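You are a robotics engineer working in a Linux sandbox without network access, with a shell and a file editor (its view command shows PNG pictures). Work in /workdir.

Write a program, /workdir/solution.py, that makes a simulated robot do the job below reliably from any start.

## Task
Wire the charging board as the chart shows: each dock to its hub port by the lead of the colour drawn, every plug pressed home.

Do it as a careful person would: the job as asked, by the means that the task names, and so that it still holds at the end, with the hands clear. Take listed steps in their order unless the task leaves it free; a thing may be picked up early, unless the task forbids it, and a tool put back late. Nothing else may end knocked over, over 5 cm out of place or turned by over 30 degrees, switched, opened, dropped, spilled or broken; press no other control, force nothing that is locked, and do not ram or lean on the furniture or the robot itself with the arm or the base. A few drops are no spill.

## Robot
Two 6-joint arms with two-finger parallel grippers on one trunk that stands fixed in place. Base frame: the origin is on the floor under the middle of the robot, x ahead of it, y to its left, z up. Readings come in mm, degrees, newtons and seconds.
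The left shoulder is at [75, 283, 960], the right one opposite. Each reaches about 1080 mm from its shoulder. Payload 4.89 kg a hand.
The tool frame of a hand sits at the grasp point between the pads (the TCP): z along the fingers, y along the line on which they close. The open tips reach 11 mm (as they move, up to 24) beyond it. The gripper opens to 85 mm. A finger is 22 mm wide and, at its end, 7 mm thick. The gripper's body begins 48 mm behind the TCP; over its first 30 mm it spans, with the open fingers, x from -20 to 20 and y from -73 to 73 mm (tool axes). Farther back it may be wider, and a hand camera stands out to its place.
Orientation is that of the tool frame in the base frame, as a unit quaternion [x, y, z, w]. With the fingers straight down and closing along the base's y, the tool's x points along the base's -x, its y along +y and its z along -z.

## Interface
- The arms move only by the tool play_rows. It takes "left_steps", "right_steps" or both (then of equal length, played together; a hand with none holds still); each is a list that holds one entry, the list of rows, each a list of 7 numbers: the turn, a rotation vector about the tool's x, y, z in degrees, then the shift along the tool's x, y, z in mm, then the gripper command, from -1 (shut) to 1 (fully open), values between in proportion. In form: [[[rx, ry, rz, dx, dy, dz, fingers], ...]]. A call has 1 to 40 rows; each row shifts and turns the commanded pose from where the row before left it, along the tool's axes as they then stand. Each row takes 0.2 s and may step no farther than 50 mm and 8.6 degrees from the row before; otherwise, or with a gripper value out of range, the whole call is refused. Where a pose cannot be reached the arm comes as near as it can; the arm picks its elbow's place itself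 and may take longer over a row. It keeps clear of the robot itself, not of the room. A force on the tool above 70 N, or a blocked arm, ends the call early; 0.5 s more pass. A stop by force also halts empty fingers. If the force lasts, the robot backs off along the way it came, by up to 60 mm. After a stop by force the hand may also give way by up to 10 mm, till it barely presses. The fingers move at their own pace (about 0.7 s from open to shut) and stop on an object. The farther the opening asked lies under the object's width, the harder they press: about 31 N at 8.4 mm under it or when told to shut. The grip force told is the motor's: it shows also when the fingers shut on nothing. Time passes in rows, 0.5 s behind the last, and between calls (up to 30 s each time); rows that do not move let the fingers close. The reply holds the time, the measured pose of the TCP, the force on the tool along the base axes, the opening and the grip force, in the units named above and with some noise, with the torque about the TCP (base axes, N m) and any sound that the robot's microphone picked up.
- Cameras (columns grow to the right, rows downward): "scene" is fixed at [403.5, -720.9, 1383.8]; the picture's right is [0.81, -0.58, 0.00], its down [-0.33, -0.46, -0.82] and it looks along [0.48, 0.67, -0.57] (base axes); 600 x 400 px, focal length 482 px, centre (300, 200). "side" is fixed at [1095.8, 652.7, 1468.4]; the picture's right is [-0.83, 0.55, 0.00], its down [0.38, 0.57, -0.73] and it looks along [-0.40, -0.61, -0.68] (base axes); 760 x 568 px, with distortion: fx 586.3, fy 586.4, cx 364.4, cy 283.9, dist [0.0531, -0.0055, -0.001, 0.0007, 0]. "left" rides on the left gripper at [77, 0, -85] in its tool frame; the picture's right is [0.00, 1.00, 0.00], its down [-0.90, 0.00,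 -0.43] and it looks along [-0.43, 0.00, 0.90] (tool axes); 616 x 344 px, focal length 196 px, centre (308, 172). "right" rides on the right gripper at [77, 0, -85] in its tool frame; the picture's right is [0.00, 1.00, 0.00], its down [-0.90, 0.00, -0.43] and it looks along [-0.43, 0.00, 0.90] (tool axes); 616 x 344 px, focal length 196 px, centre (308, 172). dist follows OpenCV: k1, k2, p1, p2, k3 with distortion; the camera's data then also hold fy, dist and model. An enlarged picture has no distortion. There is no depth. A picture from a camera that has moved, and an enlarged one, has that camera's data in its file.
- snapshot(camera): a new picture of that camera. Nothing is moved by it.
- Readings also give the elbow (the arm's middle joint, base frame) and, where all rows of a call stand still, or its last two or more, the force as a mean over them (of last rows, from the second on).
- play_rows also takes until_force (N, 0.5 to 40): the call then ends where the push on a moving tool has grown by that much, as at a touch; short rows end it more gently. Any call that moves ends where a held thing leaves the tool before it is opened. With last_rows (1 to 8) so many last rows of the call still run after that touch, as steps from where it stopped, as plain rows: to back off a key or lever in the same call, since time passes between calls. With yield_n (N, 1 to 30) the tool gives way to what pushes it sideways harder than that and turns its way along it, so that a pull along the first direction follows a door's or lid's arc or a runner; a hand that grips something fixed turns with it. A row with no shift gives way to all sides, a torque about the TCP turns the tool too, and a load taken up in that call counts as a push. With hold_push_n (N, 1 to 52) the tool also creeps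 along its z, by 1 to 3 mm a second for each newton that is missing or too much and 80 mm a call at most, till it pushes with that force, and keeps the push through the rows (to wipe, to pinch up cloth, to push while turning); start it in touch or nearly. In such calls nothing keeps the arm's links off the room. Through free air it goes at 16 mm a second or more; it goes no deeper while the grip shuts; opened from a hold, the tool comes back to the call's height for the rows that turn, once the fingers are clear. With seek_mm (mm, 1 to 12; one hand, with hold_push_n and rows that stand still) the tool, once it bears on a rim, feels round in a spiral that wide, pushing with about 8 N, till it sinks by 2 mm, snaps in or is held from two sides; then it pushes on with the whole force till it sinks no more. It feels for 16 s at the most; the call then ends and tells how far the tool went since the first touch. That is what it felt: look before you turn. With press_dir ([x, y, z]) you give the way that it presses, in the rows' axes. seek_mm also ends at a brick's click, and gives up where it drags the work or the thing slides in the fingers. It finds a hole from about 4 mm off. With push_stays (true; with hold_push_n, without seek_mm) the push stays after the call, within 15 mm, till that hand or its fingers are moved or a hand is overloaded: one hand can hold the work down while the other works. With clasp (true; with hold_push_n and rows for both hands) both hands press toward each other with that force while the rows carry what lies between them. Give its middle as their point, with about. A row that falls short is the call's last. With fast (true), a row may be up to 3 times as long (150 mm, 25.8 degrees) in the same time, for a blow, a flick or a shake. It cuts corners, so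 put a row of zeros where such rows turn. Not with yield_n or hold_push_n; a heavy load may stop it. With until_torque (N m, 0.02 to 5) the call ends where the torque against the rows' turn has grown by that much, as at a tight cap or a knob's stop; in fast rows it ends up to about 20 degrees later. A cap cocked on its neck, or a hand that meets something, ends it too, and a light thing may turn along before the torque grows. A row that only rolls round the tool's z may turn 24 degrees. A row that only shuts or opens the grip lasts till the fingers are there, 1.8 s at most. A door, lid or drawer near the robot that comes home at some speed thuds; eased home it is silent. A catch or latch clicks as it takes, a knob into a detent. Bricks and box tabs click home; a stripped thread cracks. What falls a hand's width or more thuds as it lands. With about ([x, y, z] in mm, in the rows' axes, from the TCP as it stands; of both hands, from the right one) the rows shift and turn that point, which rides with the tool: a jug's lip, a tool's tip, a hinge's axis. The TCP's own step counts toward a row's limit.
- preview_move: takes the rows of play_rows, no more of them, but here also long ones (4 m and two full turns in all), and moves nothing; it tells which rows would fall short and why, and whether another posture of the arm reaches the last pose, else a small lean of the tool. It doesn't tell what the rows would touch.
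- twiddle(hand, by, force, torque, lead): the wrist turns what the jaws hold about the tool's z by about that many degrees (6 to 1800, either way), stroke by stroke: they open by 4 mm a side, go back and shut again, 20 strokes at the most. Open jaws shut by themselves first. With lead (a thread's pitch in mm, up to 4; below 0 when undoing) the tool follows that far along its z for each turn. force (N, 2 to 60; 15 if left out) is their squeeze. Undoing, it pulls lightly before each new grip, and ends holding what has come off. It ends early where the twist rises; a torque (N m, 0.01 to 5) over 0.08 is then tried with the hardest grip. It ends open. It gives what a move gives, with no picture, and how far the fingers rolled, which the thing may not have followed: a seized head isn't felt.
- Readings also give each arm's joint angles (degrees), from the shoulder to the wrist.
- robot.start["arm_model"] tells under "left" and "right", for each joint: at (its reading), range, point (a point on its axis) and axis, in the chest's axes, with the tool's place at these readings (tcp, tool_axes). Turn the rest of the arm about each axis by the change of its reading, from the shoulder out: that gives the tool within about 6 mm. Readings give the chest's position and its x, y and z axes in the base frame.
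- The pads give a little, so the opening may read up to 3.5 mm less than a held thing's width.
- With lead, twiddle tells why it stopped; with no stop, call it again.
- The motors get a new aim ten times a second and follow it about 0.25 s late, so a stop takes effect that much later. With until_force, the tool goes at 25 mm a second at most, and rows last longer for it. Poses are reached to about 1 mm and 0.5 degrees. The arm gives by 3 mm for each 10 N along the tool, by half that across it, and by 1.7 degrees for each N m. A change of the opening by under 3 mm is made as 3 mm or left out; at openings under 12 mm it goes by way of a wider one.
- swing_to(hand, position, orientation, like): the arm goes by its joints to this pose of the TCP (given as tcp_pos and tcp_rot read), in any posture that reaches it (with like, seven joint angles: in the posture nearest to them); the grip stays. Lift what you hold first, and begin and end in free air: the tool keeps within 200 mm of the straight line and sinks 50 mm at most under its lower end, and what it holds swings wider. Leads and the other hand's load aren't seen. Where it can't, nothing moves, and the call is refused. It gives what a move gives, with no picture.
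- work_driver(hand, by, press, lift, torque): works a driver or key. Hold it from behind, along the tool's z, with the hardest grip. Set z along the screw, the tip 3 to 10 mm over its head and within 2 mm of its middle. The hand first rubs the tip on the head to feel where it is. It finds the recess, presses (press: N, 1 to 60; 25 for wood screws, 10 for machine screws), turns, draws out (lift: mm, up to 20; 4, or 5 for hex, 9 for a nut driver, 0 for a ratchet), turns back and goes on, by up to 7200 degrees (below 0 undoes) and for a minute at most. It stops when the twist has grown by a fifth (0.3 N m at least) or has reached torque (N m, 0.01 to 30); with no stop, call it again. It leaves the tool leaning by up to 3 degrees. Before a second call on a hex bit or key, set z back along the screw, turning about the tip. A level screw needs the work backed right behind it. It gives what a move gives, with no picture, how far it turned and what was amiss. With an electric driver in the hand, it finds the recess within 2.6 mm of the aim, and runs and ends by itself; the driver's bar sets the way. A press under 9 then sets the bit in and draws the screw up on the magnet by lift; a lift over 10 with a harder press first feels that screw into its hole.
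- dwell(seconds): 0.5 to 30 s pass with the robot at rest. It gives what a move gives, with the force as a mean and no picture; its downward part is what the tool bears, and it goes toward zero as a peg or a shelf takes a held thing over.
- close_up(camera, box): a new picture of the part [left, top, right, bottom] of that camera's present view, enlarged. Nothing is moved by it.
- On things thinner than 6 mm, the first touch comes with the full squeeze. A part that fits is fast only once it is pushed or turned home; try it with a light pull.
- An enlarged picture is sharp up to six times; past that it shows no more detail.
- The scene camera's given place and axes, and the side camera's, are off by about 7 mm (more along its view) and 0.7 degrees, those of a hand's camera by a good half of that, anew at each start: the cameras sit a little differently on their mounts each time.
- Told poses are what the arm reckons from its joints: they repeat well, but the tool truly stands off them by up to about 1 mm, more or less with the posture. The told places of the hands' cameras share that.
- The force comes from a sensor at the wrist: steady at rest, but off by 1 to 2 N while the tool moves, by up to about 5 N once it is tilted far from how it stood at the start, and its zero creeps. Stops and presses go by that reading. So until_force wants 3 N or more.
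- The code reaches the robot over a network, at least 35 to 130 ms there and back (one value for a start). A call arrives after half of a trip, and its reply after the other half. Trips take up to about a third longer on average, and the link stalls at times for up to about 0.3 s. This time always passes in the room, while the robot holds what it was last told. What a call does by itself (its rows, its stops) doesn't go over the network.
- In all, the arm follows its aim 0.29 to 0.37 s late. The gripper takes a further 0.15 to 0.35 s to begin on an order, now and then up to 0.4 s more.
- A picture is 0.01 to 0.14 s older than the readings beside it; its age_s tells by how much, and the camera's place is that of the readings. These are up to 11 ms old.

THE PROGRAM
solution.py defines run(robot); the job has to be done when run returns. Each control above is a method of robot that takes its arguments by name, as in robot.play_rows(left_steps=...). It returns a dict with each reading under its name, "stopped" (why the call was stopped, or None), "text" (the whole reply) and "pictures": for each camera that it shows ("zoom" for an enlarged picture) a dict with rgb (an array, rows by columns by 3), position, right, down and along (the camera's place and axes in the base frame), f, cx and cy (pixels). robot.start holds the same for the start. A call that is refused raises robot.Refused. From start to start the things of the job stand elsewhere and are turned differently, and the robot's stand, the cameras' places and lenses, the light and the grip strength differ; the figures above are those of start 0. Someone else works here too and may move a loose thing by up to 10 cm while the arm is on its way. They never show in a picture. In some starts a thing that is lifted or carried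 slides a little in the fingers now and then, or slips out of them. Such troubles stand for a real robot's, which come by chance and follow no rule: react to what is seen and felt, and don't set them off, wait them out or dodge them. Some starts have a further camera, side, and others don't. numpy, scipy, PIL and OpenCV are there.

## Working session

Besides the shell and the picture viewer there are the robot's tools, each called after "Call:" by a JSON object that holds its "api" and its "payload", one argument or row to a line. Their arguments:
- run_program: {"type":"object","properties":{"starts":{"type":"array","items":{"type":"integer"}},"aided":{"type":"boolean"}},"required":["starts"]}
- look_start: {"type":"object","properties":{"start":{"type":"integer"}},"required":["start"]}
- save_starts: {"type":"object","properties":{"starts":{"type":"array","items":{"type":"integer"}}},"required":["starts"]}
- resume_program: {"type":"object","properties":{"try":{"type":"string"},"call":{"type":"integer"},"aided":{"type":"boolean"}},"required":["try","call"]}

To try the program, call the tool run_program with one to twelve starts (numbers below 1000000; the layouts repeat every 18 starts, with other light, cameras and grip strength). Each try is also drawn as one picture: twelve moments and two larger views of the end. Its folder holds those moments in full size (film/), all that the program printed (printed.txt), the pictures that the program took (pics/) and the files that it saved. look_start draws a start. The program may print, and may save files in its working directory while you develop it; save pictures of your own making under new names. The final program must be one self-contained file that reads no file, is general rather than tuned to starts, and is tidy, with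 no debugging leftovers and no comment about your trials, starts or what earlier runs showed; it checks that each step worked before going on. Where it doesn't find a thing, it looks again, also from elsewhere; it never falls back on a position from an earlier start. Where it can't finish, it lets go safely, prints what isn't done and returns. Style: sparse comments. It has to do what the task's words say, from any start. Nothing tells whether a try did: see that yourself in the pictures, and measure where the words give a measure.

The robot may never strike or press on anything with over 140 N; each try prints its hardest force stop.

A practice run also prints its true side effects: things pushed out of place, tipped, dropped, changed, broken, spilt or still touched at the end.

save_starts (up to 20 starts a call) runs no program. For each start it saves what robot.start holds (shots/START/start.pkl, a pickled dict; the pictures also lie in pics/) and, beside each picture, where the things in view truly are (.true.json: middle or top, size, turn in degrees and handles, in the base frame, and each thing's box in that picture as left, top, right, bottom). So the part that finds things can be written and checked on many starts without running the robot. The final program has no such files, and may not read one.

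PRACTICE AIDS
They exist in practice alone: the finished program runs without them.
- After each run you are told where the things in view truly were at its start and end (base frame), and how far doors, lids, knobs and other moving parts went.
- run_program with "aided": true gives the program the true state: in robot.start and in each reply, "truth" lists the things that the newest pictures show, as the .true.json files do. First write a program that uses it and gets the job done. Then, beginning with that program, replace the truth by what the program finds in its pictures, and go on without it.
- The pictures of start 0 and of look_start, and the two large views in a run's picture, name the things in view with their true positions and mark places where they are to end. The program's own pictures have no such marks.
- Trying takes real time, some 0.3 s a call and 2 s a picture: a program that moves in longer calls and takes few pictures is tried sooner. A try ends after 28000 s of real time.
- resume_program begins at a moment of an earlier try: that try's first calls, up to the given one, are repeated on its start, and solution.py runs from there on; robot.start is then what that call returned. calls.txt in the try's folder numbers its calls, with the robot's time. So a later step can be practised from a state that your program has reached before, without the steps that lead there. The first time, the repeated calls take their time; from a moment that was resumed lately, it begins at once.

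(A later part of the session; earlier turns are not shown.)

View /workdir/v/scene0.png

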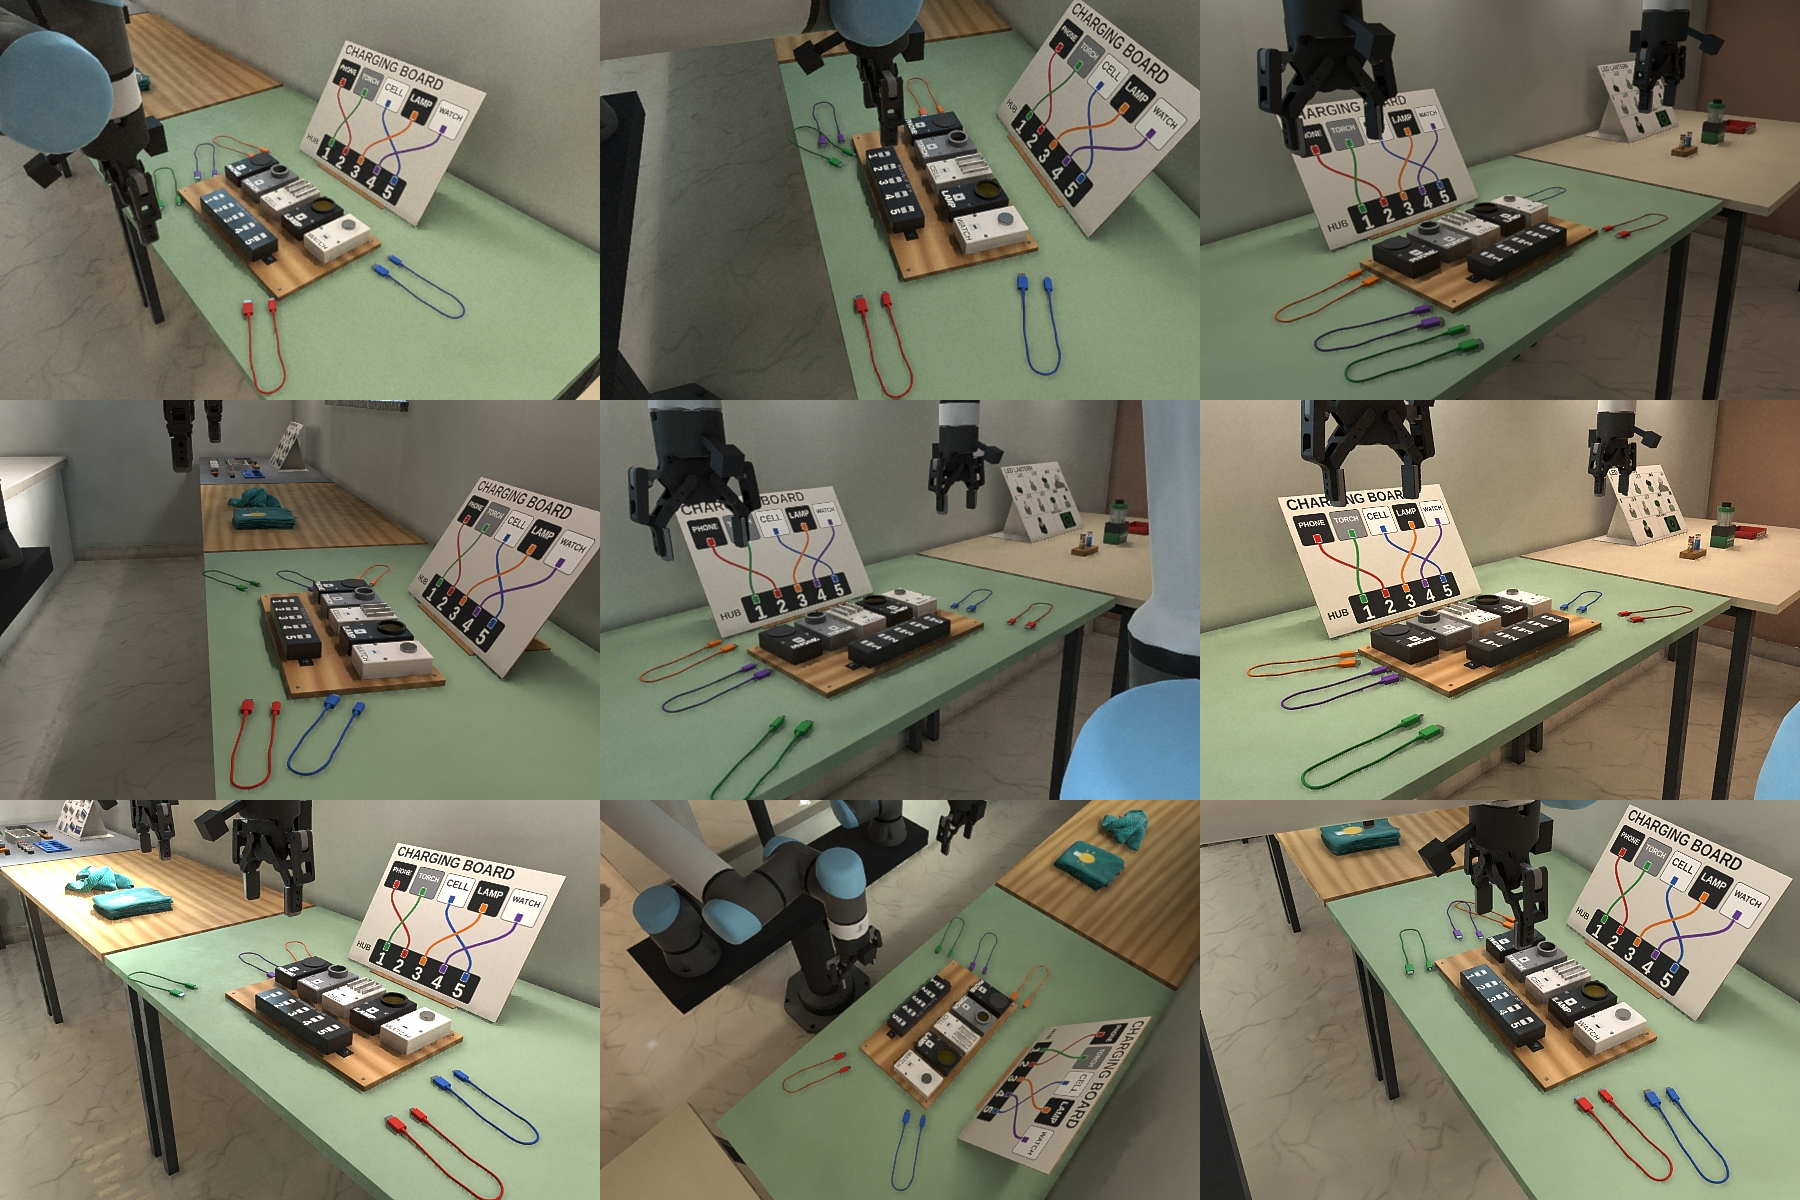

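View /workdir/v/scene1.png

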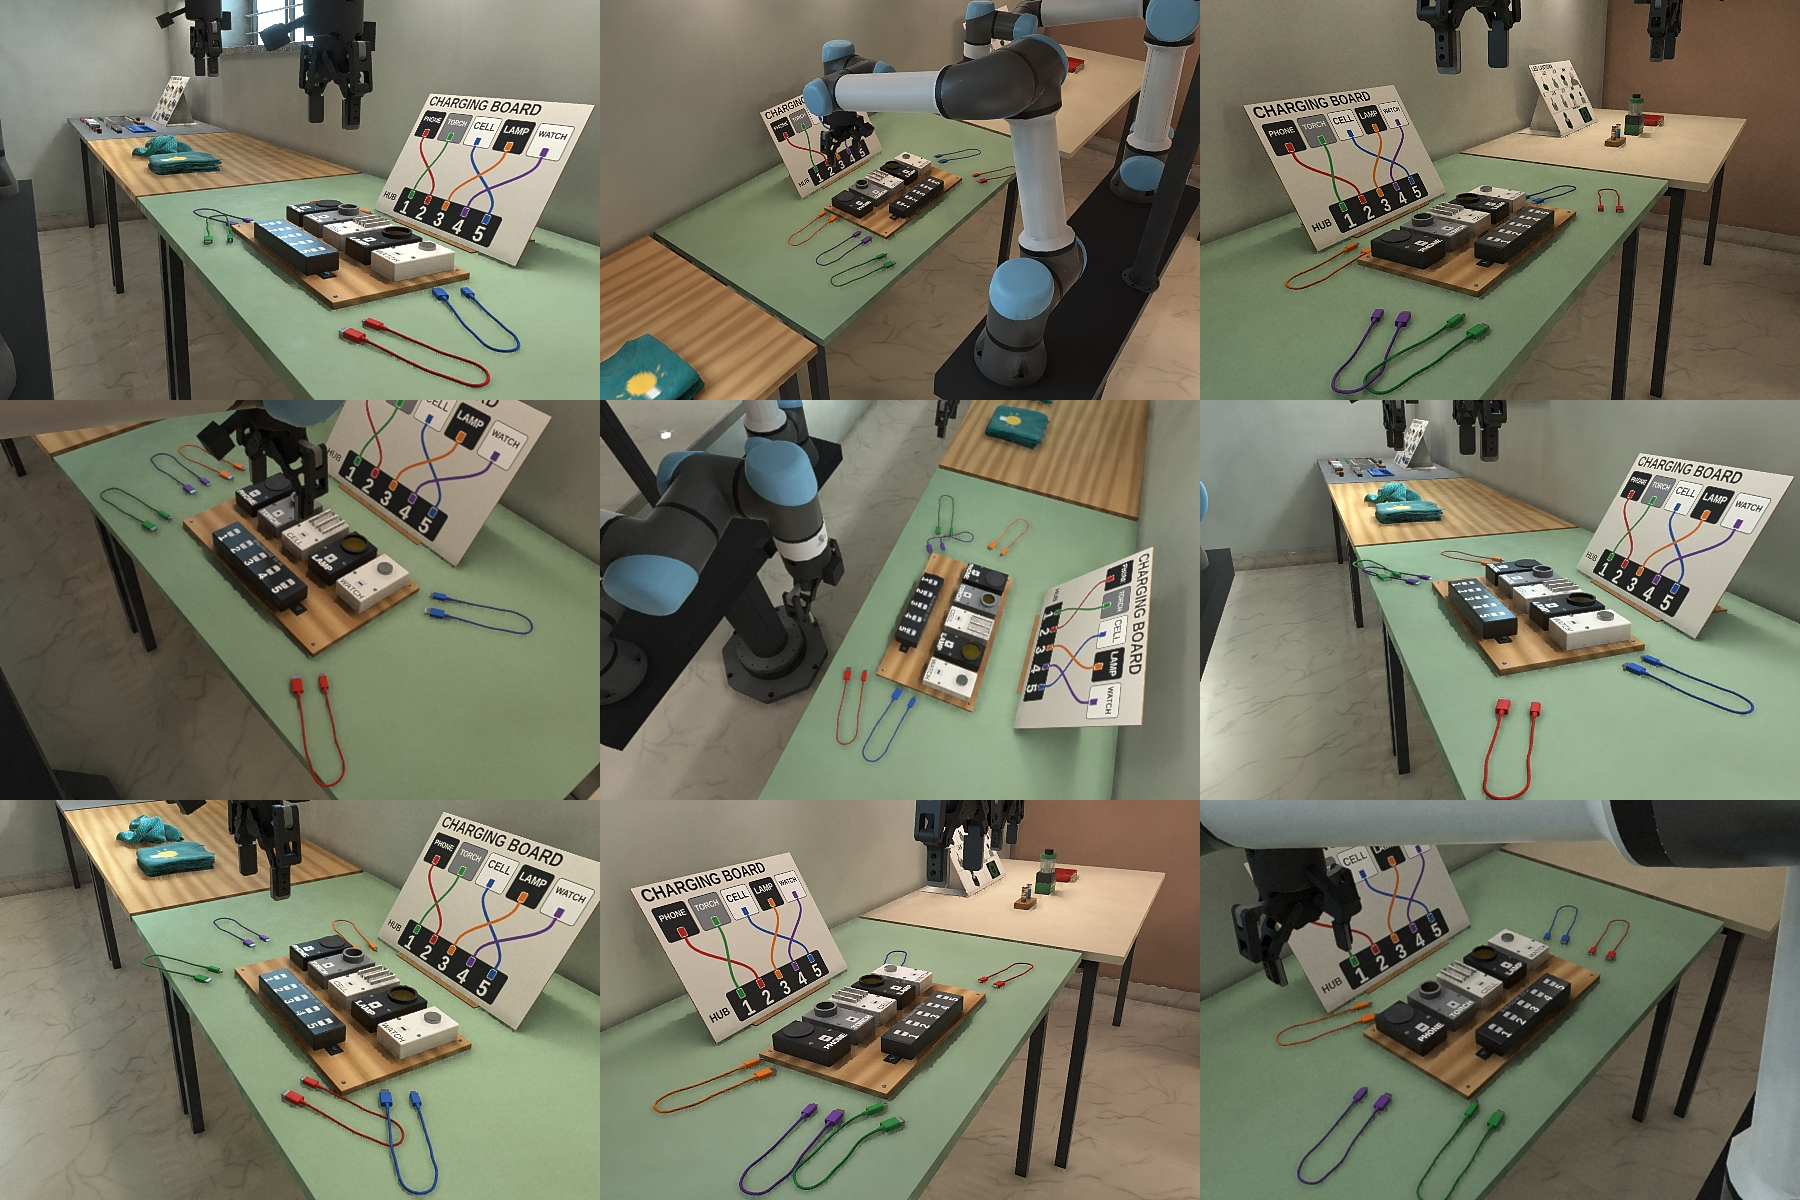

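View /workdir/v/side0.png

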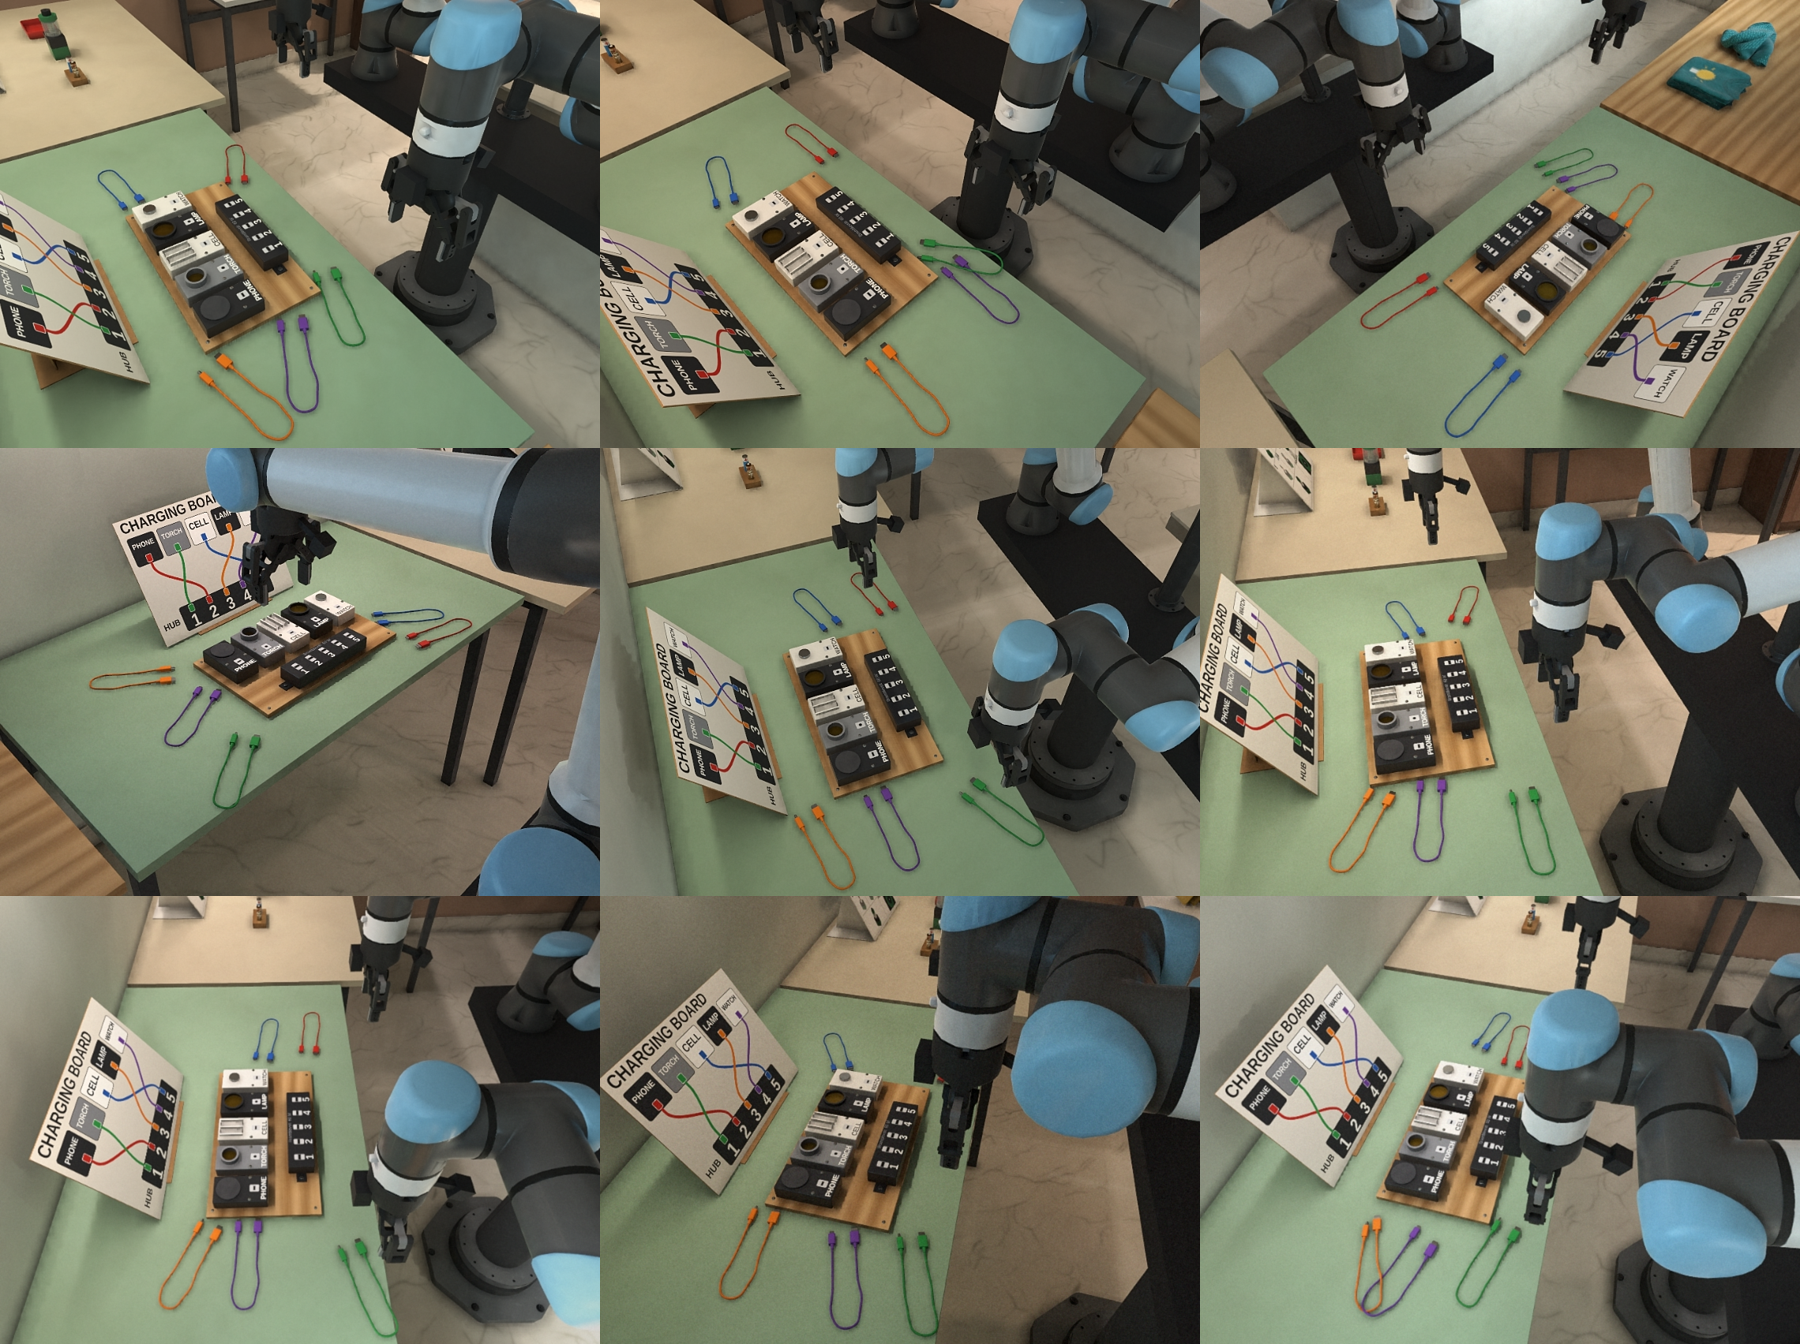

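View /workdir/v/side1.png

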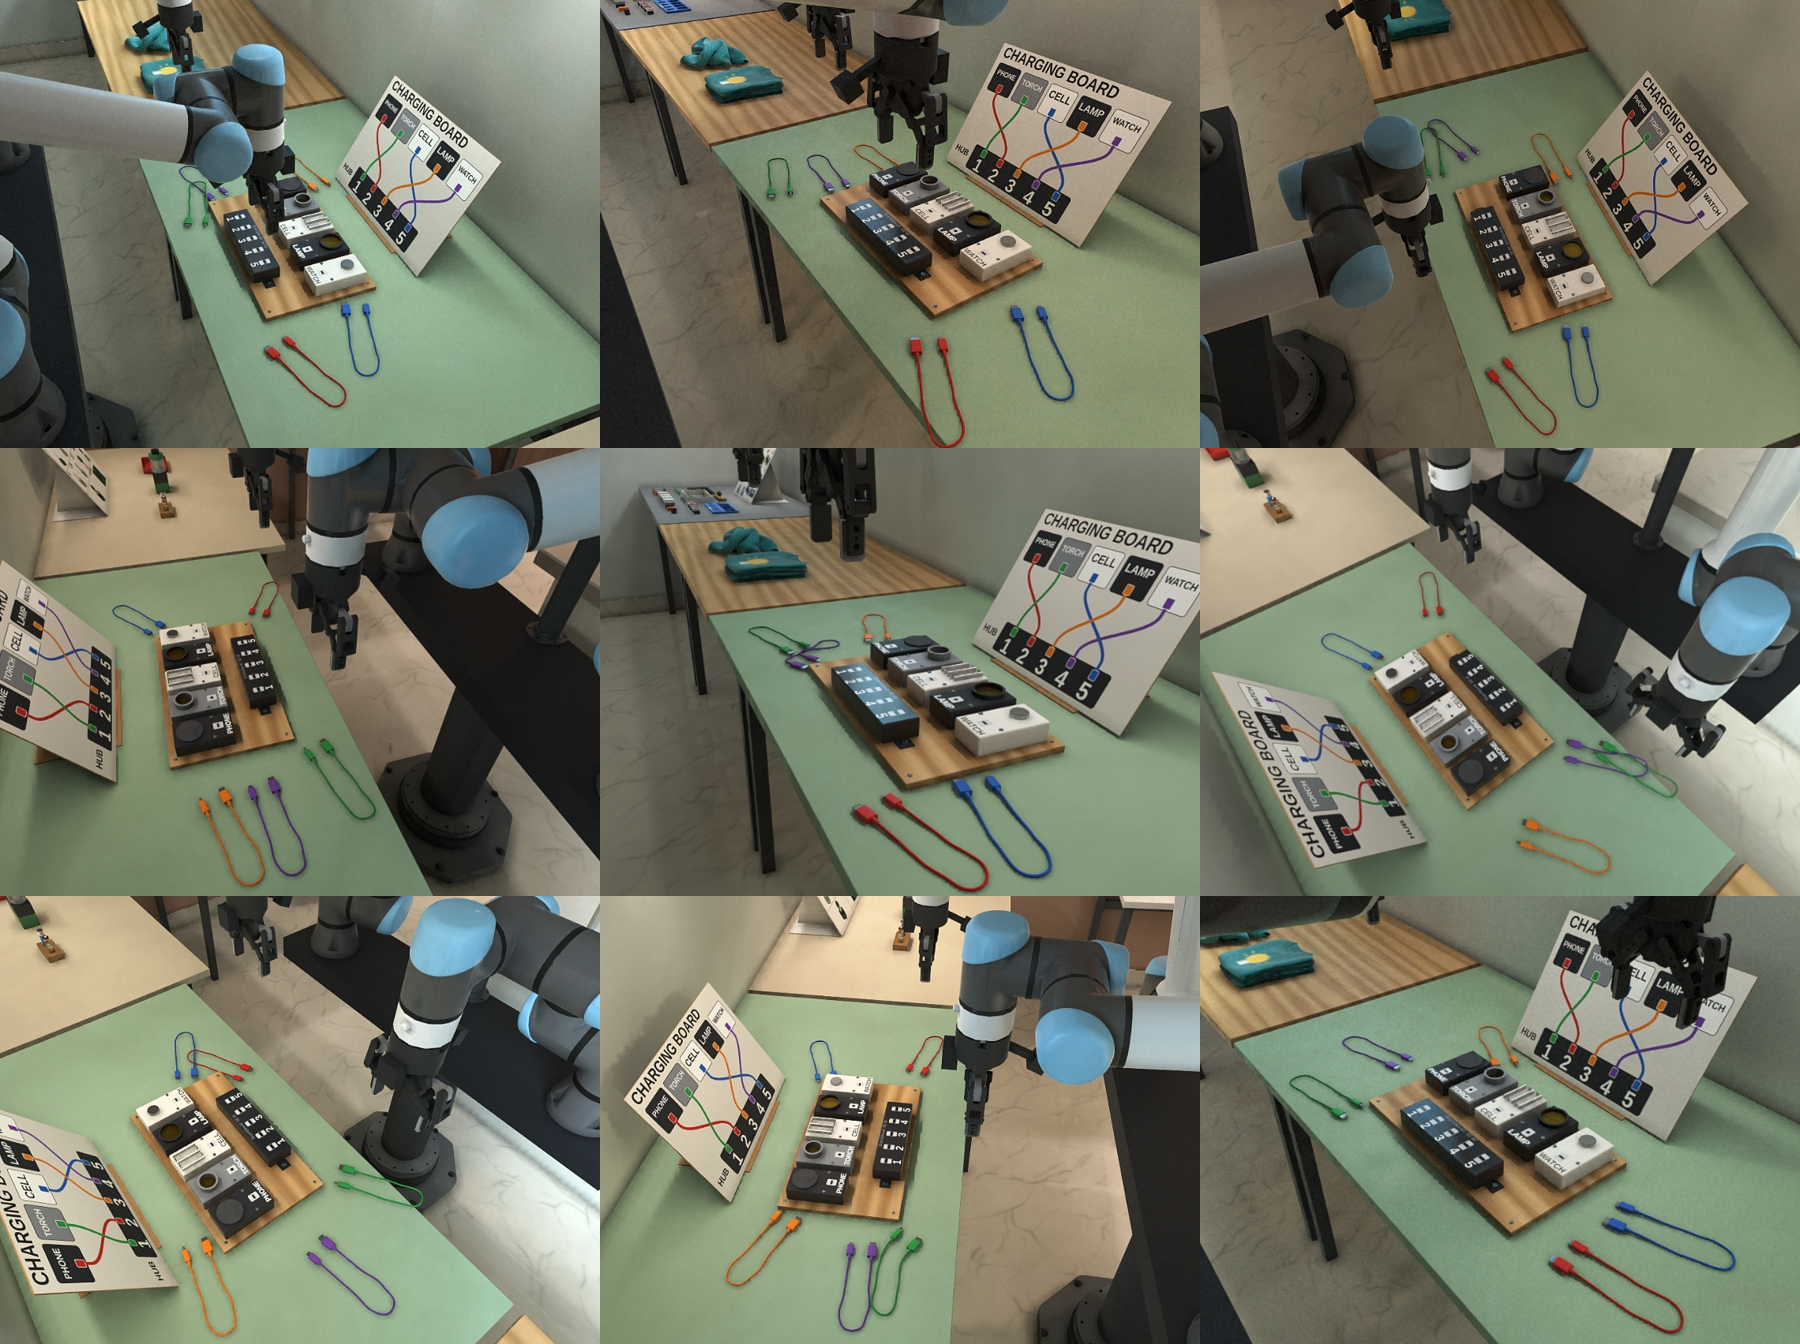

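```bash
cd /workdir; python3 -c "
import json,glob,numpy as np
for i in range(18):
    T={}
    for f in glob.glob(f'shots/{i}/pics/*.true.json'):
        for t in json.load(open(f))['things']:
            T[(t['name'],tuple(t['centre']))]=t
    print('start',i, set(n for n,c in T if 'plug' not in n and 'lead' not in n))
    for (n,c),t in sorted(T.items()):
        if 'plug' in n: print('   ',n,c,t['size'],t['yaw'],t['tilt'],t['foot_top_z']) if i<2 else print('   ',n[:3],[int(x) for x in c],int(t['size'][0]),int(t['yaw']),t['tilt'],end=';')
    print()
"
```

```text
start 0 set()
    blue plug (918.0, -273.0, 744.0) [17.0, 9.0, 42.0] 6.0 90 [740.0, 749.0]
    blue plug (960.0, -270.0, 744.0) [13.0, 8.0, 38.0] 6.0 90 [740.0, 748.0]
    green plug (666.0, 178.0, 744.0) [17.0, 9.0, 42.0] 162.0 90 [740.0, 749.0]
    green plug (706.0, 165.0, 745.0) [11.0, 10.0, 42.0] 162.0 90 [740.0, 750.0]
    orange plug (948.0, 231.0, 744.0) [17.0, 9.0, 42.0] -163.0 90 [740.0, 749.0]
    orange plug (989.0, 243.0, 745.0) [11.0, 10.0, 42.0] -163.0 90 [740.0, 750.0]
    purple plug (791.0, 241.0, 744.0) [17.0, 9.0, 42.0] 155.0 90 [740.0, 749.0]
    purple plug (829.0, 224.0, 744.0) [13.0, 8.0, 38.0] 155.0 90 [740.0, 748.0]
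    red plug (667.0, -205.0, 744.0) [17.0, 9.0, 42.0] -27.0 90 [740.0, 749.0]
    red plug (704.0, -225.0, 744.0) [13.0, 8.0, 38.0] -27.0 90 [740.0, 748.0]

start 1 set()
    blue plug (810.0, -181.0, 744.0) [17.0, 9.0, 42.0] -22.0 90 [740.0, 749.0]
    blue plug (849.0, -197.0, 744.0) [13.0, 8.0, 38.0] -22.0 90 [740.0, 748.0]
    green plug (568.0, 225.0, 744.0) [17.0, 9.0, 42.0] -144.0 90 [740.0, 749.0]
    green plug (602.0, 250.0, 745.0) [11.0, 10.0, 42.0] -144.0 90 [740.0, 750.0]
    orange plug (804.0, 348.0, 744.0) [17.0, 9.0, 42.0] 178.0 90 [740.0, 749.0]
    orange plug (846.0, 347.0, 745.0) [11.0, 10.0, 42.0] 178.0 90 [740.0, 750.0]
    purple plug (555.0, 305.0, 744.0) [17.0, 9.0, 42.0] 179.0 90 [740.0, 749.0]
    purple plug (597.0, 305.0, 744.0) [13.0, 8.0, 38.0] 179.0 90 [740.0, 748.0]
    red plug (540.0, -149.0, 744.0) [17.0, 9.0, 42.0] -1.0 90 [740.0, 749.0]
    red plug (582.0, -150.0, 744.0) [13.0, 8.0, 38.0] -1.0 90 [740.0, 748.0]

start 2 set()
    blu [891, -216, 744] 17 -1 90;    blu [933, -217, 744] 13 -1 90;    gre [590, 296, 744] 17 159 90;    gre [629, 281, 745] 11 159 90;    ora [851, 274, 744] 17 -175 90;    ora [893, 277, 745] 11 -175 90;    pur [674, 292, 744] 17 158 90;    pur [713, 277, 744] 13 157 90;    red [625, -196, 744] 17 -11 90;    red [666, -204, 744] 13 -11 90;
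start 3 set()
    blu [728, -191, 744] 17 -36 90;    blu [762, -216, 744] 13 -36 90;    gre [635, 318, 744] 17 -144 90;    gre [669, 342, 745] 11 -144 90;    ora [917, 326, 744] 17 145 90;    ora [951, 302, 745] 11 145 90;    pur [800, 281, 744] 17 -153 90;    pur [837, 301, 744] 13 -153 90;    red [602, -186, 744] 17 -13 90;    red [643, -196, 744] 13 -13 90;
start 4 set()
    blu [706, -288, 744] 17 15 90;    blu [747, -277, 744] 13 15 90;    gre [573, 278, 744] 17 -153 90;    gre [610, 297, 745] 11 -153 90;    ora [910, 217, 744] 17 -169 90;    ora [952, 225, 745] 11 -169 90;    pur [764, 230, 744] 17 -176 90;    pur [806, 233, 744] 13 -176 90;    red [549, -287, 744] 17 10 90;    red [590, -279, 744] 13 10 90;
start 5 set()
    blu [711, -330, 744] 17 15 90;    blu [752, -319, 744] 13 15 90;    gre [562, 236, 744] 17 178 90;    gre [604, 234, 745] 11 178 90;    ora [837, 189, 744] 17 150 90;    ora [873, 168, 745] 11 149 90;    pur [733, 177, 744] 17 170 90;    pur [774, 170, 744] 13 170 90;    red [586, -352, 744] 17 -24 90;    red [625, -370, 744] 13 -24 90;
start 6 set()
    blu [781, -333, 744] 17 -10 90;    blu [822, -340, 744] 13 -10 90;    gre [594, 223, 744] 17 -162 90;    gre [634, 236, 745] 11 -162 90;    ora [897, 187, 744] 17 156 90;    ora [935, 169, 745] 11 156 90;    pur [808, 172, 744] 17 179 90;    pur [850, 171, 744] 13 179 90;    red [650, -357, 744] 17 -8 90;    red [692, -363, 744] 13 -8 90;
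start 7 set()
    blu [846, -320, 744] 17 29 90;    blu [883, -299, 744] 13 29 90;    gre [554, 154, 744] 17 -161 90;    gre [593, 167, 745] 11 -161 90;    ora [841, 173, 744] 17 -176 90;    ora [883, 176, 745] 11 -176 90;    pur [678, 176, 744] 17 -160 90;    pur [717, 191, 744] 13 -160 90;    red [598, -326, 744] 17 -23 90;    red [637, -342, 744] 13 -23 90;
start 8 set()
    blu [762, -273, 744] 17 -13 90;    blu [797, -285, 744] 13 -15 90;    gre [566, 260, 744] 17 164 90;    gre [606, 248, 745] 11 164 90;    ora [843, 307, 744] 17 -158 90;    ora [860, 326, 745] 11 -165 90;    pur [719, 332, 744] 17 169 90;    pur [763, 306, 744] 13 166 90;    red [659, -227, 744] 17 0 90;    red [701, -231, 744] 13 -1 90;
start 9 set()
    blu [683, -352, 744] 17 -19 90;    blu [722, -366, 744] 13 -19 90;    gre [456, 51, 744] 17 160 90;    gre [496, 36, 745] 11 160 90;    ora [794, 72, 744] 17 -167 90;    ora [835, 80, 745] 11 -167 90;    pur [532, 128, 744] 17 -163 90;    pur [572, 141, 744] 13 -163 90;    red [504, -402, 744] 17 19 90;    red [544, -388, 744] 13 20 90;
start 10 set()
    blu [690, -287, 744] 17 -30 90;    blu [726, -308, 744] 13 -30 90;    gre [493, 287, 744] 17 160 90;    gre [532, 273, 745] 11 160 90;    ora [763, 222, 744] 17 -177 90;    ora [805, 224, 745] 11 -177 90;    pur [612, 241, 744] 17 174 90;    pur [654, 236, 744] 13 174 90;    red [509, -255, 744] 17 -28 90;    red [546, -275, 744] 13 -28 90;
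start 11 set()
    blu [784, -364, 744] 17 -16 90;    blu [825, -376, 744] 13 -16 90;    gre [620, 186, 744] 17 170 90;    gre [661, 177, 745] 11 172 90;    ora [935, 55, 744] 17 -178 90;    ora [977, 56, 745] 11 -178 90;    pur [728, 210, 744] 17 -157 90;    pur [767, 220, 744] 13 -156 90;    red [596, -399, 744] 17 19 90;    red [636, -385, 744] 13 19 90;
start 12 set()
    blu [803, -378, 744] 17 35 90;    blu [837, -354, 744] 13 35 90;    gre [511, 133, 744] 17 -167 90;    gre [552, 142, 745] 11 -167 90;    ora [729, 187, 744] 17 -166 90;    ora [770, 198, 745] 11 -166 90;    pur [638, 192, 744] 17 -175 90;    pur [680, 196, 744] 13 -175 90;    red [515, -350, 744] 17 -29 90;    red [552, -370, 744] 13 -29 90;
start 13 set()
    blu [687, -197, 744] 17 -9 90;    blu [729, -204, 744] 13 -9 90;    gre [605, 349, 744] 17 -164 90;    gre [646, 360, 746] 11 -164 92;    ora [781, 353, 744] 17 161 90;    ora [821, 340, 745] 11 161 90;    pur [605, 267, 744] 17 -147 90;    pur [640, 290, 744] 13 -147 90;    red [555, -198, 744] 17 16 90;    red [595, -187, 744] 13 16 90;
start 14 set()
    blu [765, -176, 744] 17 22 90;    blu [804, -160, 744] 13 22 90;    gre [480, 383, 745] 17 -161 88;    gre [512, 392, 745] 11 -163 88;    ora [733, 405, 744] 17 -147 90;    ora [768, 428, 745] 11 -147 90;    pur [534, 332, 744] 17 -148 90;    pur [567, 355, 744] 13 -143 90;    red [544, -203, 744] 17 -29 90;    red [581, -223, 744] 13 -29 90;
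start 15 set()
    blu [673, -258, 745] 17 -29 88;    blu [710, -279, 744] 13 -25 90;    gre [551, 202, 744] 17 -146 90;    gre [586, 225, 745] 11 -146 90;    ora [889, 166, 744] 17 169 90;    ora [931, 158, 745] 11 169 90;    pur [696, 304, 744] 17 -169 90;    pur [737, 313, 744] 13 -169 90;    red [557, -193, 744] 17 26 90;    red [595, -175, 744] 13 26 90;
start 16 set()
    blu [848, -246, 744] 17 20 90;    blu [888, -232, 744] 13 20 90;    gre [584, 252, 744] 17 152 90;    gre [621, 232, 745] 11 152 90;    ora [827, 237, 744] 17 159 90;    ora [866, 222, 745] 11 159 90;    pur [661, 278, 744] 17 -176 90;    pur [703, 281, 744] 13 -176 90;    red [618, -295, 744] 17 -14 90;    red [658, -306, 744] 13 -14 90;
start 17 set()
    blu [657, -300, 744] 17 20 90;    blu [696, -286, 744] 13 20 90;    gre [460, 207, 744] 17 -169 90;    gre [501, 215, 745] 11 -169 90;    ora [797, 163, 744] 17 156 90;    ora [835, 146, 745] 11 156 90;    pur [623, 289, 744] 17 -165 90;    pur [663, 300, 744] 13 -166 90;    red [542, -305, 744] 17 11 90;    red [584, -297, 744] 13 11 90;
```

```bash
cd /workdir; mkdir -p dev; cat > dev/lib0.py <<'EOF'
import numpy as np, cv2, pickle
from scipy.spatial.transform import Rotation as Rot
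np.set_printoptions(precision=2, suppress=True, linewidth=150)
def unit(v):
    v=np.asarray(v,float); return v/np.linalg.norm(v)
def frame(z,y):
    z=unit(z); y=unit(np.asarray(y,float)-z*np.dot(y,z)); return np.column_stack([np.cross(y,z),y,z])
CAMP=np.array([77.,0,-85]); CAMZ=unit([-0.43,0,0.9028])
class Bot:
    def __init__(s,robot):
        s.r=robot; s.last=robot.start; s.grip={'left':1.,'right':1.}; s.n=0
        for h in s.grip: s.grip[h]=min(1,s.last[h+'_opening']/42.5-1)
    def pose(s,h):
        return np.array(s.last[h+'_tcp_pos'],float), Rot.from_quat(s.last[h+'_tcp_rot']).as_matrix()
    def rows(s,p0,R0,p1,R1,g,step=40,ang=7):
        rv=Rot.from_matrix(R0.T@R1).as_rotvec()
        n=int(max(1,np.ceil(np.linalg.norm(p1-p0)/step),np.ceil(np.degrees(np.linalg.norm(rv))/ang)))
        out=[]; R=R0; d=(p1-p0)/n; dR=Rot.from_rotvec(rv/n).as_matrix()
        for i in range(n):
            out.append([*np.degrees(rv/n),*(R.T@d),g]); R=R@dR
        return [[float(x) for x in r] for r in out]
    def go(s,h,p=None,R=None,g=None,step=40,ang=7,hold=0,**kw):
        p0,R0=s.pose(h)
        p=p0 if p is None else np.asarray(p,float); R=R0 if R is None else R
        if g is not None: s.grip[h]=g
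        rows=s.rows(p0,R0,p,R,s.grip[h],step,ang)+[[0,0,0,0,0,0,s.grip[h]]]*hold
        for i in range(0,len(rows),40):
            s.last=s.r.play_rows(**{h+'_steps':[rows[i:i+40]]},**kw)
            if s.last['stopped']: print('STOP',s.last['stopped']); break
        q,Q=s.pose(h)
        print('go',h,p,'err',q-p,np.degrees(Rot.from_matrix(R.T@Q).as_rotvec()),'F',s.last[h+'_wrist_force'],'open',s.last[h+'_opening'],'J',s.last[h+'_joint angles'],'t',s.last['time'])
        return s.last
    def camto(s,h,target,d,along,right):
        C=frame(along,right)
        T=frame(CAMZ,[0,1,0])
        R=C@T.T
        p=np.asarray(target,float)-d*unit(along)-R@CAMP
        return s.go(h,p,R)
    def save(s,name,pic):
        pickle.dump((pic,{k:v for k,v in s.last.items() if k not in('pictures',)}),open(name+'.pkl','wb'))
        cv2.imwrite(name+'.png',pic['rgb'][:,:,::-1])
    def snap(s,h,name):
        r=s.r.snapshot(camera=h); pic=r['pictures'][h]; s.save(name,pic); return pic
    def zoom(s,h,name,box):
        r=s.r.close_up(camera=h,box=[int(round(x)) for x in box]); pic=r['pictures']['zoom']; s.save(name,pic); return pic
def proj(pic,P):
    d=np.asarray(P,float)-pic['position']; z=d@pic['along']
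    return np.stack([pic['cx']+pic['f']*(d@pic['right'])/z, pic['cy']+pic['f']*(d@pic['down'])/z],-1)
def ray(pic,uv):
    uv=np.asarray(uv,float)
    return (uv[...,:1]-pic['cx'])/pic['f']*pic['right']+(uv[...,1:]-pic['cy'])/pic['f']*pic['down']+pic['along']
def hit(pic,uv,z):
    r=ray(pic,uv); return pic['position']+r*((z-pic['position'][2])/r[...,2:])
EOF
cat > dev/e1.py <<'EOF'
def run(robot):
    b=Bot(robot)
    r=b.camto('right',[800,-30,760],300,[0,0,-1],[0,1,0])
    print(r['text']); print(r.keys(), r['pictures'].keys())
    b.snap('right','a')
    z=b.zoom('right','b',[158,60,458,260]); print({k:(v if k!='rgb' else v.shape) for k,v in z.items()})
    z=b.zoom('right','c',[258,112,358,212]); print({k:(v if k!='rgb' else v.shape) for k,v in z.items()})
    z=b.zoom('right','c2',[0,0,616,344]); print({k:(v if k!='rgb' else v.shape) for k,v in z.items()})
    r=b.camto('right',[750,-30,780],170,[0,0,-1],[0,1,0])
    z=b.zoom('right','d',[158,60,458,260]); print({k:(v if k!='rgb' else v.shape) for k,v in z.items()})
    z=b.zoom('right','e',[258,132,358,202]); print({k:(v if k!='rgb' else v.shape) for k,v in z.items()})
    r=b.camto('right',[850,-30,780],170,[0,0,-1],[0,1,0])
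    z=b.zoom('right','f',[158,60,458,260])
    z=b.zoom('right','g',[258,132,358,202])
    r=b.camto('right',[685,-215,744],250,[0,0,-1],[0,1,0])
    r=b.camto('right',[685,-215,744],160,[0,0,-1],[0,1,0])
    z=b.zoom('right','h',[248,122,368,222])
    r=b.camto('left',[686,171,744],260,[0,0,-1],[0,1,0])
    r=b.camto('left',[686,171,744],160,[0,0,-1],[0,1,0])
    z=b.zoom('left','i',[248,122,368,222])
EOF
cat dev/lib0.py dev/e1.py > solution.py
```

```text
(no output)
```

Call:
{"api": "run_program", "payload": {
  "starts": [0],
  "aided": true
}}

```text
start 0: the program ran to its end; ended at 14 s after 17 calls; force stops 0; side effects: none; picture: runs/002_start0/film.png
truly, at the start (base frame, mm): red lead middle [642.0, -300.0, 742.0]; red plug middle [667.0, -205.0, 744.0], turned -27.0 degrees; red plug middle [704.0, -225.0, 744.0], turned -27.0 degrees; green lead middle [716.0, 262.0, 742.0]; green plug middle [666.0, 178.0, 744.0], turned 162.0 degrees; green plug middle [706.0, 165.0, 745.0], turned 162.0 degrees; blue lead middle [949.0, -366.0, 742.0]; blue plug middle [918.0, -273.0, 744.0], turned 6.0 degrees; blue plug middle [960.0, -270.0, 744.0], turned 6.0 degrees; orange lead middle [941.0, 329.0, 742.0]; orange plug middle [948.0, 231.0, 744.0], turned -163.0 degrees; orange plug middle [989.0, 243.0, 745.0], turned -163.0 degrees; purple lead middle [851.0, 318.0, 742.0]; purple plug middle [791.0, 241.0, 744.0], turned 155.0 degrees; purple plug middle [829.0, 224.0, 744.0], turned 155.0 degrees
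truly, at the end (base frame, mm): red lead middle [642.0, -300.0, 742.0]; red plug middle [667.0, -205.0, 744.0], turned -27.0 degrees; red plug middle [704.0, -225.0, 744.0], turned -27.0 degrees; green lead middle [716.0, 262.0, 742.0]; green plug middle [666.0, 178.0, 744.0], turned 162.0 degrees; green plug middle [706.0, 165.0, 745.0], turned 162.0 degrees; blue lead middle [949.0, -366.0, 742.0]; blue plug middle [918.0, -273.0, 744.0], turned 6.0 degrees; blue plug middle [960.0, -270.0, 744.0], turned 6.0 degrees; orange lead middle [941.0, 329.0, 742.0]; orange plug middle [948.0, 231.0, 744.0], turned -163.0 degrees; orange plug middle [989.0, 243.0, 745.0], turned -163.0 degrees; purple lead middle [851.0, 318.0, 742.0]; purple plug middle [791.0, 241.0, 744.0], turned 155.0 degrees; purple plug middle [829.0, 224.0, 744.0], turned 155.0 degrees
_force', 'left_ft_torque', 'left_opening', 'left_gripper_force', 'left_joint angles', 'left_elbow', 'right_tcp_pos', 'right_tcp_rot', 'right_wrist_force', 'right_ft_torque', 'right_opening', 'right_gripper_force', 'right_joint angles', 'right_elbow', 'right hand out of reach, approached as far as the arm can', "right joints allow a turn about the tool's z of", 'chest position', 'chest axes', 'truth', 'pictures']) dict_keys([])
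{'position': array([ 734.1,  -61.6, 1067.3]), 'right': array([-0.,  1.,  0.]), 'down': array([1.  , 0.  , 0.08]), 'along': array([ 0.08,  0.  , -1.  ]), 'f': 337.7, 'cx': 308.0, 'cy': 192.6, 'age_s': 0.037, 'rgb': (344, 616, 3)}
{'position': array([ 734.1,  -61.6, 1067.3]), 'right': array([-0.,  1.,  0.]), 'down': array([1.  , 0.  , 0.08]), 'along': array([ 0.08,  0.  , -1.  ]), 'f': 675.3, 'cx': 308.0, 'cy': 206.4, 'age_s': 0.051, 'rgb': (344, 616, 3)}
{'position': array([ 734.1,  -61.6, 1067.4]), 'right': array([-0.,  1.,  0.]), 'down': array([1.  , 0.  , 0.08]), 'along': array([ 0.08,  0.  , -1.  ]), 'f': 196.3, 'cx': 308.0, 'cy': 172.0, 'age_s': 0.031, 'rgb': (344, 616, 3)}
go right [782.97 -30.   840.15] err [ -4.27 -11.    39.35] [-0.03 -1.93  0.11] F [-0.6, 1.2, -1.1] open 85.1 J [16.3, 76.1, 0.0, 2.5, 55.9, 83.5, 15.1] t 4.5
{'position': array([742.1, -40.7, 988.1]), 'right': array([0., 1., 0.]), 'down': array([ 1.  , -0.  ,  0.03]), 'along': array([ 0.03,  0.  , -1.  ]), 'f': 337.7, 'cx': 308.0, 'cy': 192.6, 'age_s': 0.027, 'rgb': (344, 616, 3)}
{'position': array([742.3, -40.7, 988. ]), 'right': array([0., 1., 0.]), 'down': array([ 1.  , -0.  ,  0.03]), 'along': array([ 0.03,  0.  , -1.  ]), 'f': 964.8, 'cx': 308.0, 'cy': 196.6, 'age_s': 0.03, 'rgb': (344, 616, 3)}
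go right [882.97 -30.   840.15] err [-103.37  -11.7    38.75] [-0.14 -1.93  0.09] F [-0.4, 0.8, -0.4] open 85.1 J [16.3, 76.7, 0.0, 1.2, 55.3, 83.5, 15.1] t 5.5
go right [ 717.97 -215.    884.15] err [-0.57  0.1  -0.15] [-0.25 -0.29  0.06] F [0.0, 1.2, -1.4] open 85.1 J [5.2, 46.5, 0.0, 59.3, 80.8, 87.5, 4.8] t 7.4
go right [ 717.97 -215.    794.15] err [-0.07  0.5  -0.05] [0.11 0.41 0.03] F [-0.1, 1.4, -1.0] open 85.1 J [5.3, 52.0, 0.0, 63.2, 89.3, 87.7, 4.9] t 8.6
go left [718.97 171.   894.15] err [0.13 0.1  0.65] [-0.22 -0.06 -0.05] F [-0.4, -0.4, -0.3] open 85.1 J [8.5, 48.6, 0.0, 54.0, 77.4, 86.6, 7.7] t 11.4
go left [718.97 171.   794.15] err [ 0.53 -0.1  -0.85] [0.09 0.19 0.14] F [-0.8, 0.1, 0.5] open 85.1 J [8.4, 53.7, 0.0, 59.9, 88.3, 86.2, 7.4] t 13.5
```

```bash
cd /workdir; ls -R runs/002_start0 | head -70; head -c 2500 runs/002_start0/printed.txt; cat runs/002_start0/calls.txt | cut -c1-200
```

```text
runs/002_start0:
a.pkl
a.png
b.pkl
b.png
c.pkl
c.png
c2.pkl
c2.png
calls.txt
d.pkl
d.png
e.pkl
e.png
f.pkl
f.png
film
film.png
g.pkl
g.png
h.pkl
h.png
i.pkl
i.png
pics
printed.txt
solution.py

runs/002_start0/film:
00_0s.png
01_0s.png
02_5s.png
03_5s.png
04_5s.png
05_5s.png
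06_11s.png
07_11s.png
08_11s.png
09_11s.png
10_14s.png
11_14s.png

runs/002_start0/pics:
000_left.json
000_left.png
000_right.json
000_right.png
000_scene.json
000_scene.png
000_side.json
000_side.png
002_right.json
002_right.png
003_zoom.json
003_zoom.png
004_zoom.json
004_zoom.png
005_zoom.json
005_zoom.png
007_zoom.json
007_zoom.png
008_zoom.json
008_zoom.png
011_zoom.json
011_zoom.png
012_zoom.json
012_zoom.png
015_zoom.json
015_zoom.png
019_zoom.json
go right [832.97 -30.   950.15] err [-56.87 -31.5   11.05] [-0.06 -4.85 -0.25] F [-0.2, 1.0, -1.0] open 85.1 J [15.3, 69.1, 0.0, 4.5, 53.8, 84.6, 14.1] t 2.8
time: 2.8
left_tcp_pos: [681.6, 355.0, 1012.8]
left_tcp_rot: [0.0, 1.0, 0.0, 0.0]
left_wrist_force: [-0.6, 1.1, 0.3]
left_ft_torque: [-0.17, -0.08, 0.0]
left_opening: 85.1
left_gripper_force: 0.1
left_joint angles: [-6.4, 18.3, 0.0, 87.7, 106.1, 90.0, -6.4]
left_elbow: [194.0, 427.9, 1363.1]
right_tcp_pos: [776.1, -61.5, 961.2]
right_tcp_rot: [-0.002, 0.984, 0.001, -0.179]
right_wrist_force: [-0.2, 1.0, -1.0]
right_ft_torque: [-0.17, 0.05, 0.06]
right_opening: 85.1
right_gripper_force: 0.0
right_joint angles: [15.3, 69.1, 0.0, 4.5, 53.8, 84.6, 14.1]
right_elbow: [441.1, -308.1, 1111.1]
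right hand out of reach, approached as far as the arm can: row 9 (row 9: joint 3 at its end (1 is at the shoulder); short by 30.0 mm and 2.0 degrees)
right joints allow a turn about the tool's z of: [160.0, -190.0]
chest position: [0.0, -0.0, 959.8]
chest axes: [[1.0, 0.0, -0.0001], [0.0, 1.0, 0.0], [0.0001, 0.0, 1.0]]
dict_keys(['stopped', 'text', 'time', 'left_tcp_pos', 'left_tcp_rot', 'left_wrist_force', 'left_ft_torque', 'left_opening', 'left_gripper_force', 'left_joint angles', 'left_elbow', 'right_tcp_pos', 'right_tcp_rot', 'right_wrist_force', 'right_ft_torque', 'right_opening', 'right_gripper_force', 'right_joint angles', 'right_elbow', 'right hand out of reach, approached as far as the arm can', "right joints allow a turn about the tool's z of", 'chest position', 'chest axes', 'truth', 'pictures']) dict_keys([])
{'position': array([ 734.1,  -61.6, 1067.3]), 'right': array([-0.,  1.,  0.]), 'down': array([1.  , 0.  , 0.08]), 'along': array([ 0.08,  0.  , -1.  ]), 'f': 337.7, 'cx': 308.0, 'cy': 192.6, 'age_s': 0.037, 'rgb': (344, 616, 3)}
{'position': array([ 734.1,  -61.6, 1067.3]), 'right': array([-0.,  1.,  0.]), 'down': array([1.  , 0.  , 0.08]), 'along': array([ 0.08,  0.  , -1.  ]), 'f': 675.3, 'cx': 308.0, 'cy': 206.4, 'age_s': 0.051, 'rgb': (344, 616, 3)}
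{'position': array([ 734.1,  -61.6, 1067.4]), 'right': array([-0.,  1.,  0.]), 'down': array([1.  , 0.  , 0.08]), 'along': array([ 0.08,  0.  , -1.  ]), 'f': 196.3, 'cx': 308.0, 'cy': 172.0, 'age_s': 0.031, 'rgb': (344, 616, 3)}
go right [782.97 -30.   840.15] err [ -4.27 -11.    39.35] [-0.03 -1.93  0.11] F [-0.6, 1.2, -1.1] open 85.1 J [16.3, 76.1, 0.0, 2.5, 55.9, 83.5, 15.1] t 4.5
{'position': array([742.1, -40.7, 988.1]), 'right': array([0., 1., 0.])1 2.8 s play_rows
2 3.0 s snapshot
3 3.0 s close_up
4 3.1 s close_up
5 3.2 s close_up
6 4.5 s play_rows
7 4.5 s close_up
8 4.6 s close_up
9 5.5 s play_rows
10 5.5 s close_up
11 5.6 s close_up
12 7.4 s play_rows
13 8.6 s play_rows
14 8.7 s close_up
15 11.4 s play_rows
16 13.5 s play_rows
17 13.6 s close_up
```

```bash
cd /workdir; cat > dev/mont.py <<'EOF'
import sys,cv2,numpy as np
out=sys.argv[1]; cols=int(sys.argv[2]); sc=float(sys.argv[3]); fs=sys.argv[4:]
ims=[]
for f in fs:
    im=cv2.imread(f)
    if im is None: continue
    im=cv2.resize(im,None,fx=sc,fy=sc,interpolation=cv2.INTER_CUBIC if sc>1 else cv2.INTER_AREA)
    cv2.putText(im,f.split('/')[-1][:-4],(4,14),0,0.5,(0,255,255),1); ims.append(im)
H=max(i.shape[0] for i in ims); W=max(i.shape[1] for i in ims)
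M=np.zeros((H*((len(ims)+cols-1)//cols),W*cols,3),np.uint8)
for k,im in enumerate(ims): M[H*(k//cols):H*(k//cols)+im.shape[0],W*(k%cols):W*(k%cols)+im.shape[1]]=im
cv2.imwrite(out,M)
EOF
cd runs/002_start0; python3 ../../dev/mont.py ../../v/m.png 2 1.4 a.png b.png d.png e.png h.png i.png
```

```text
(no output)
```

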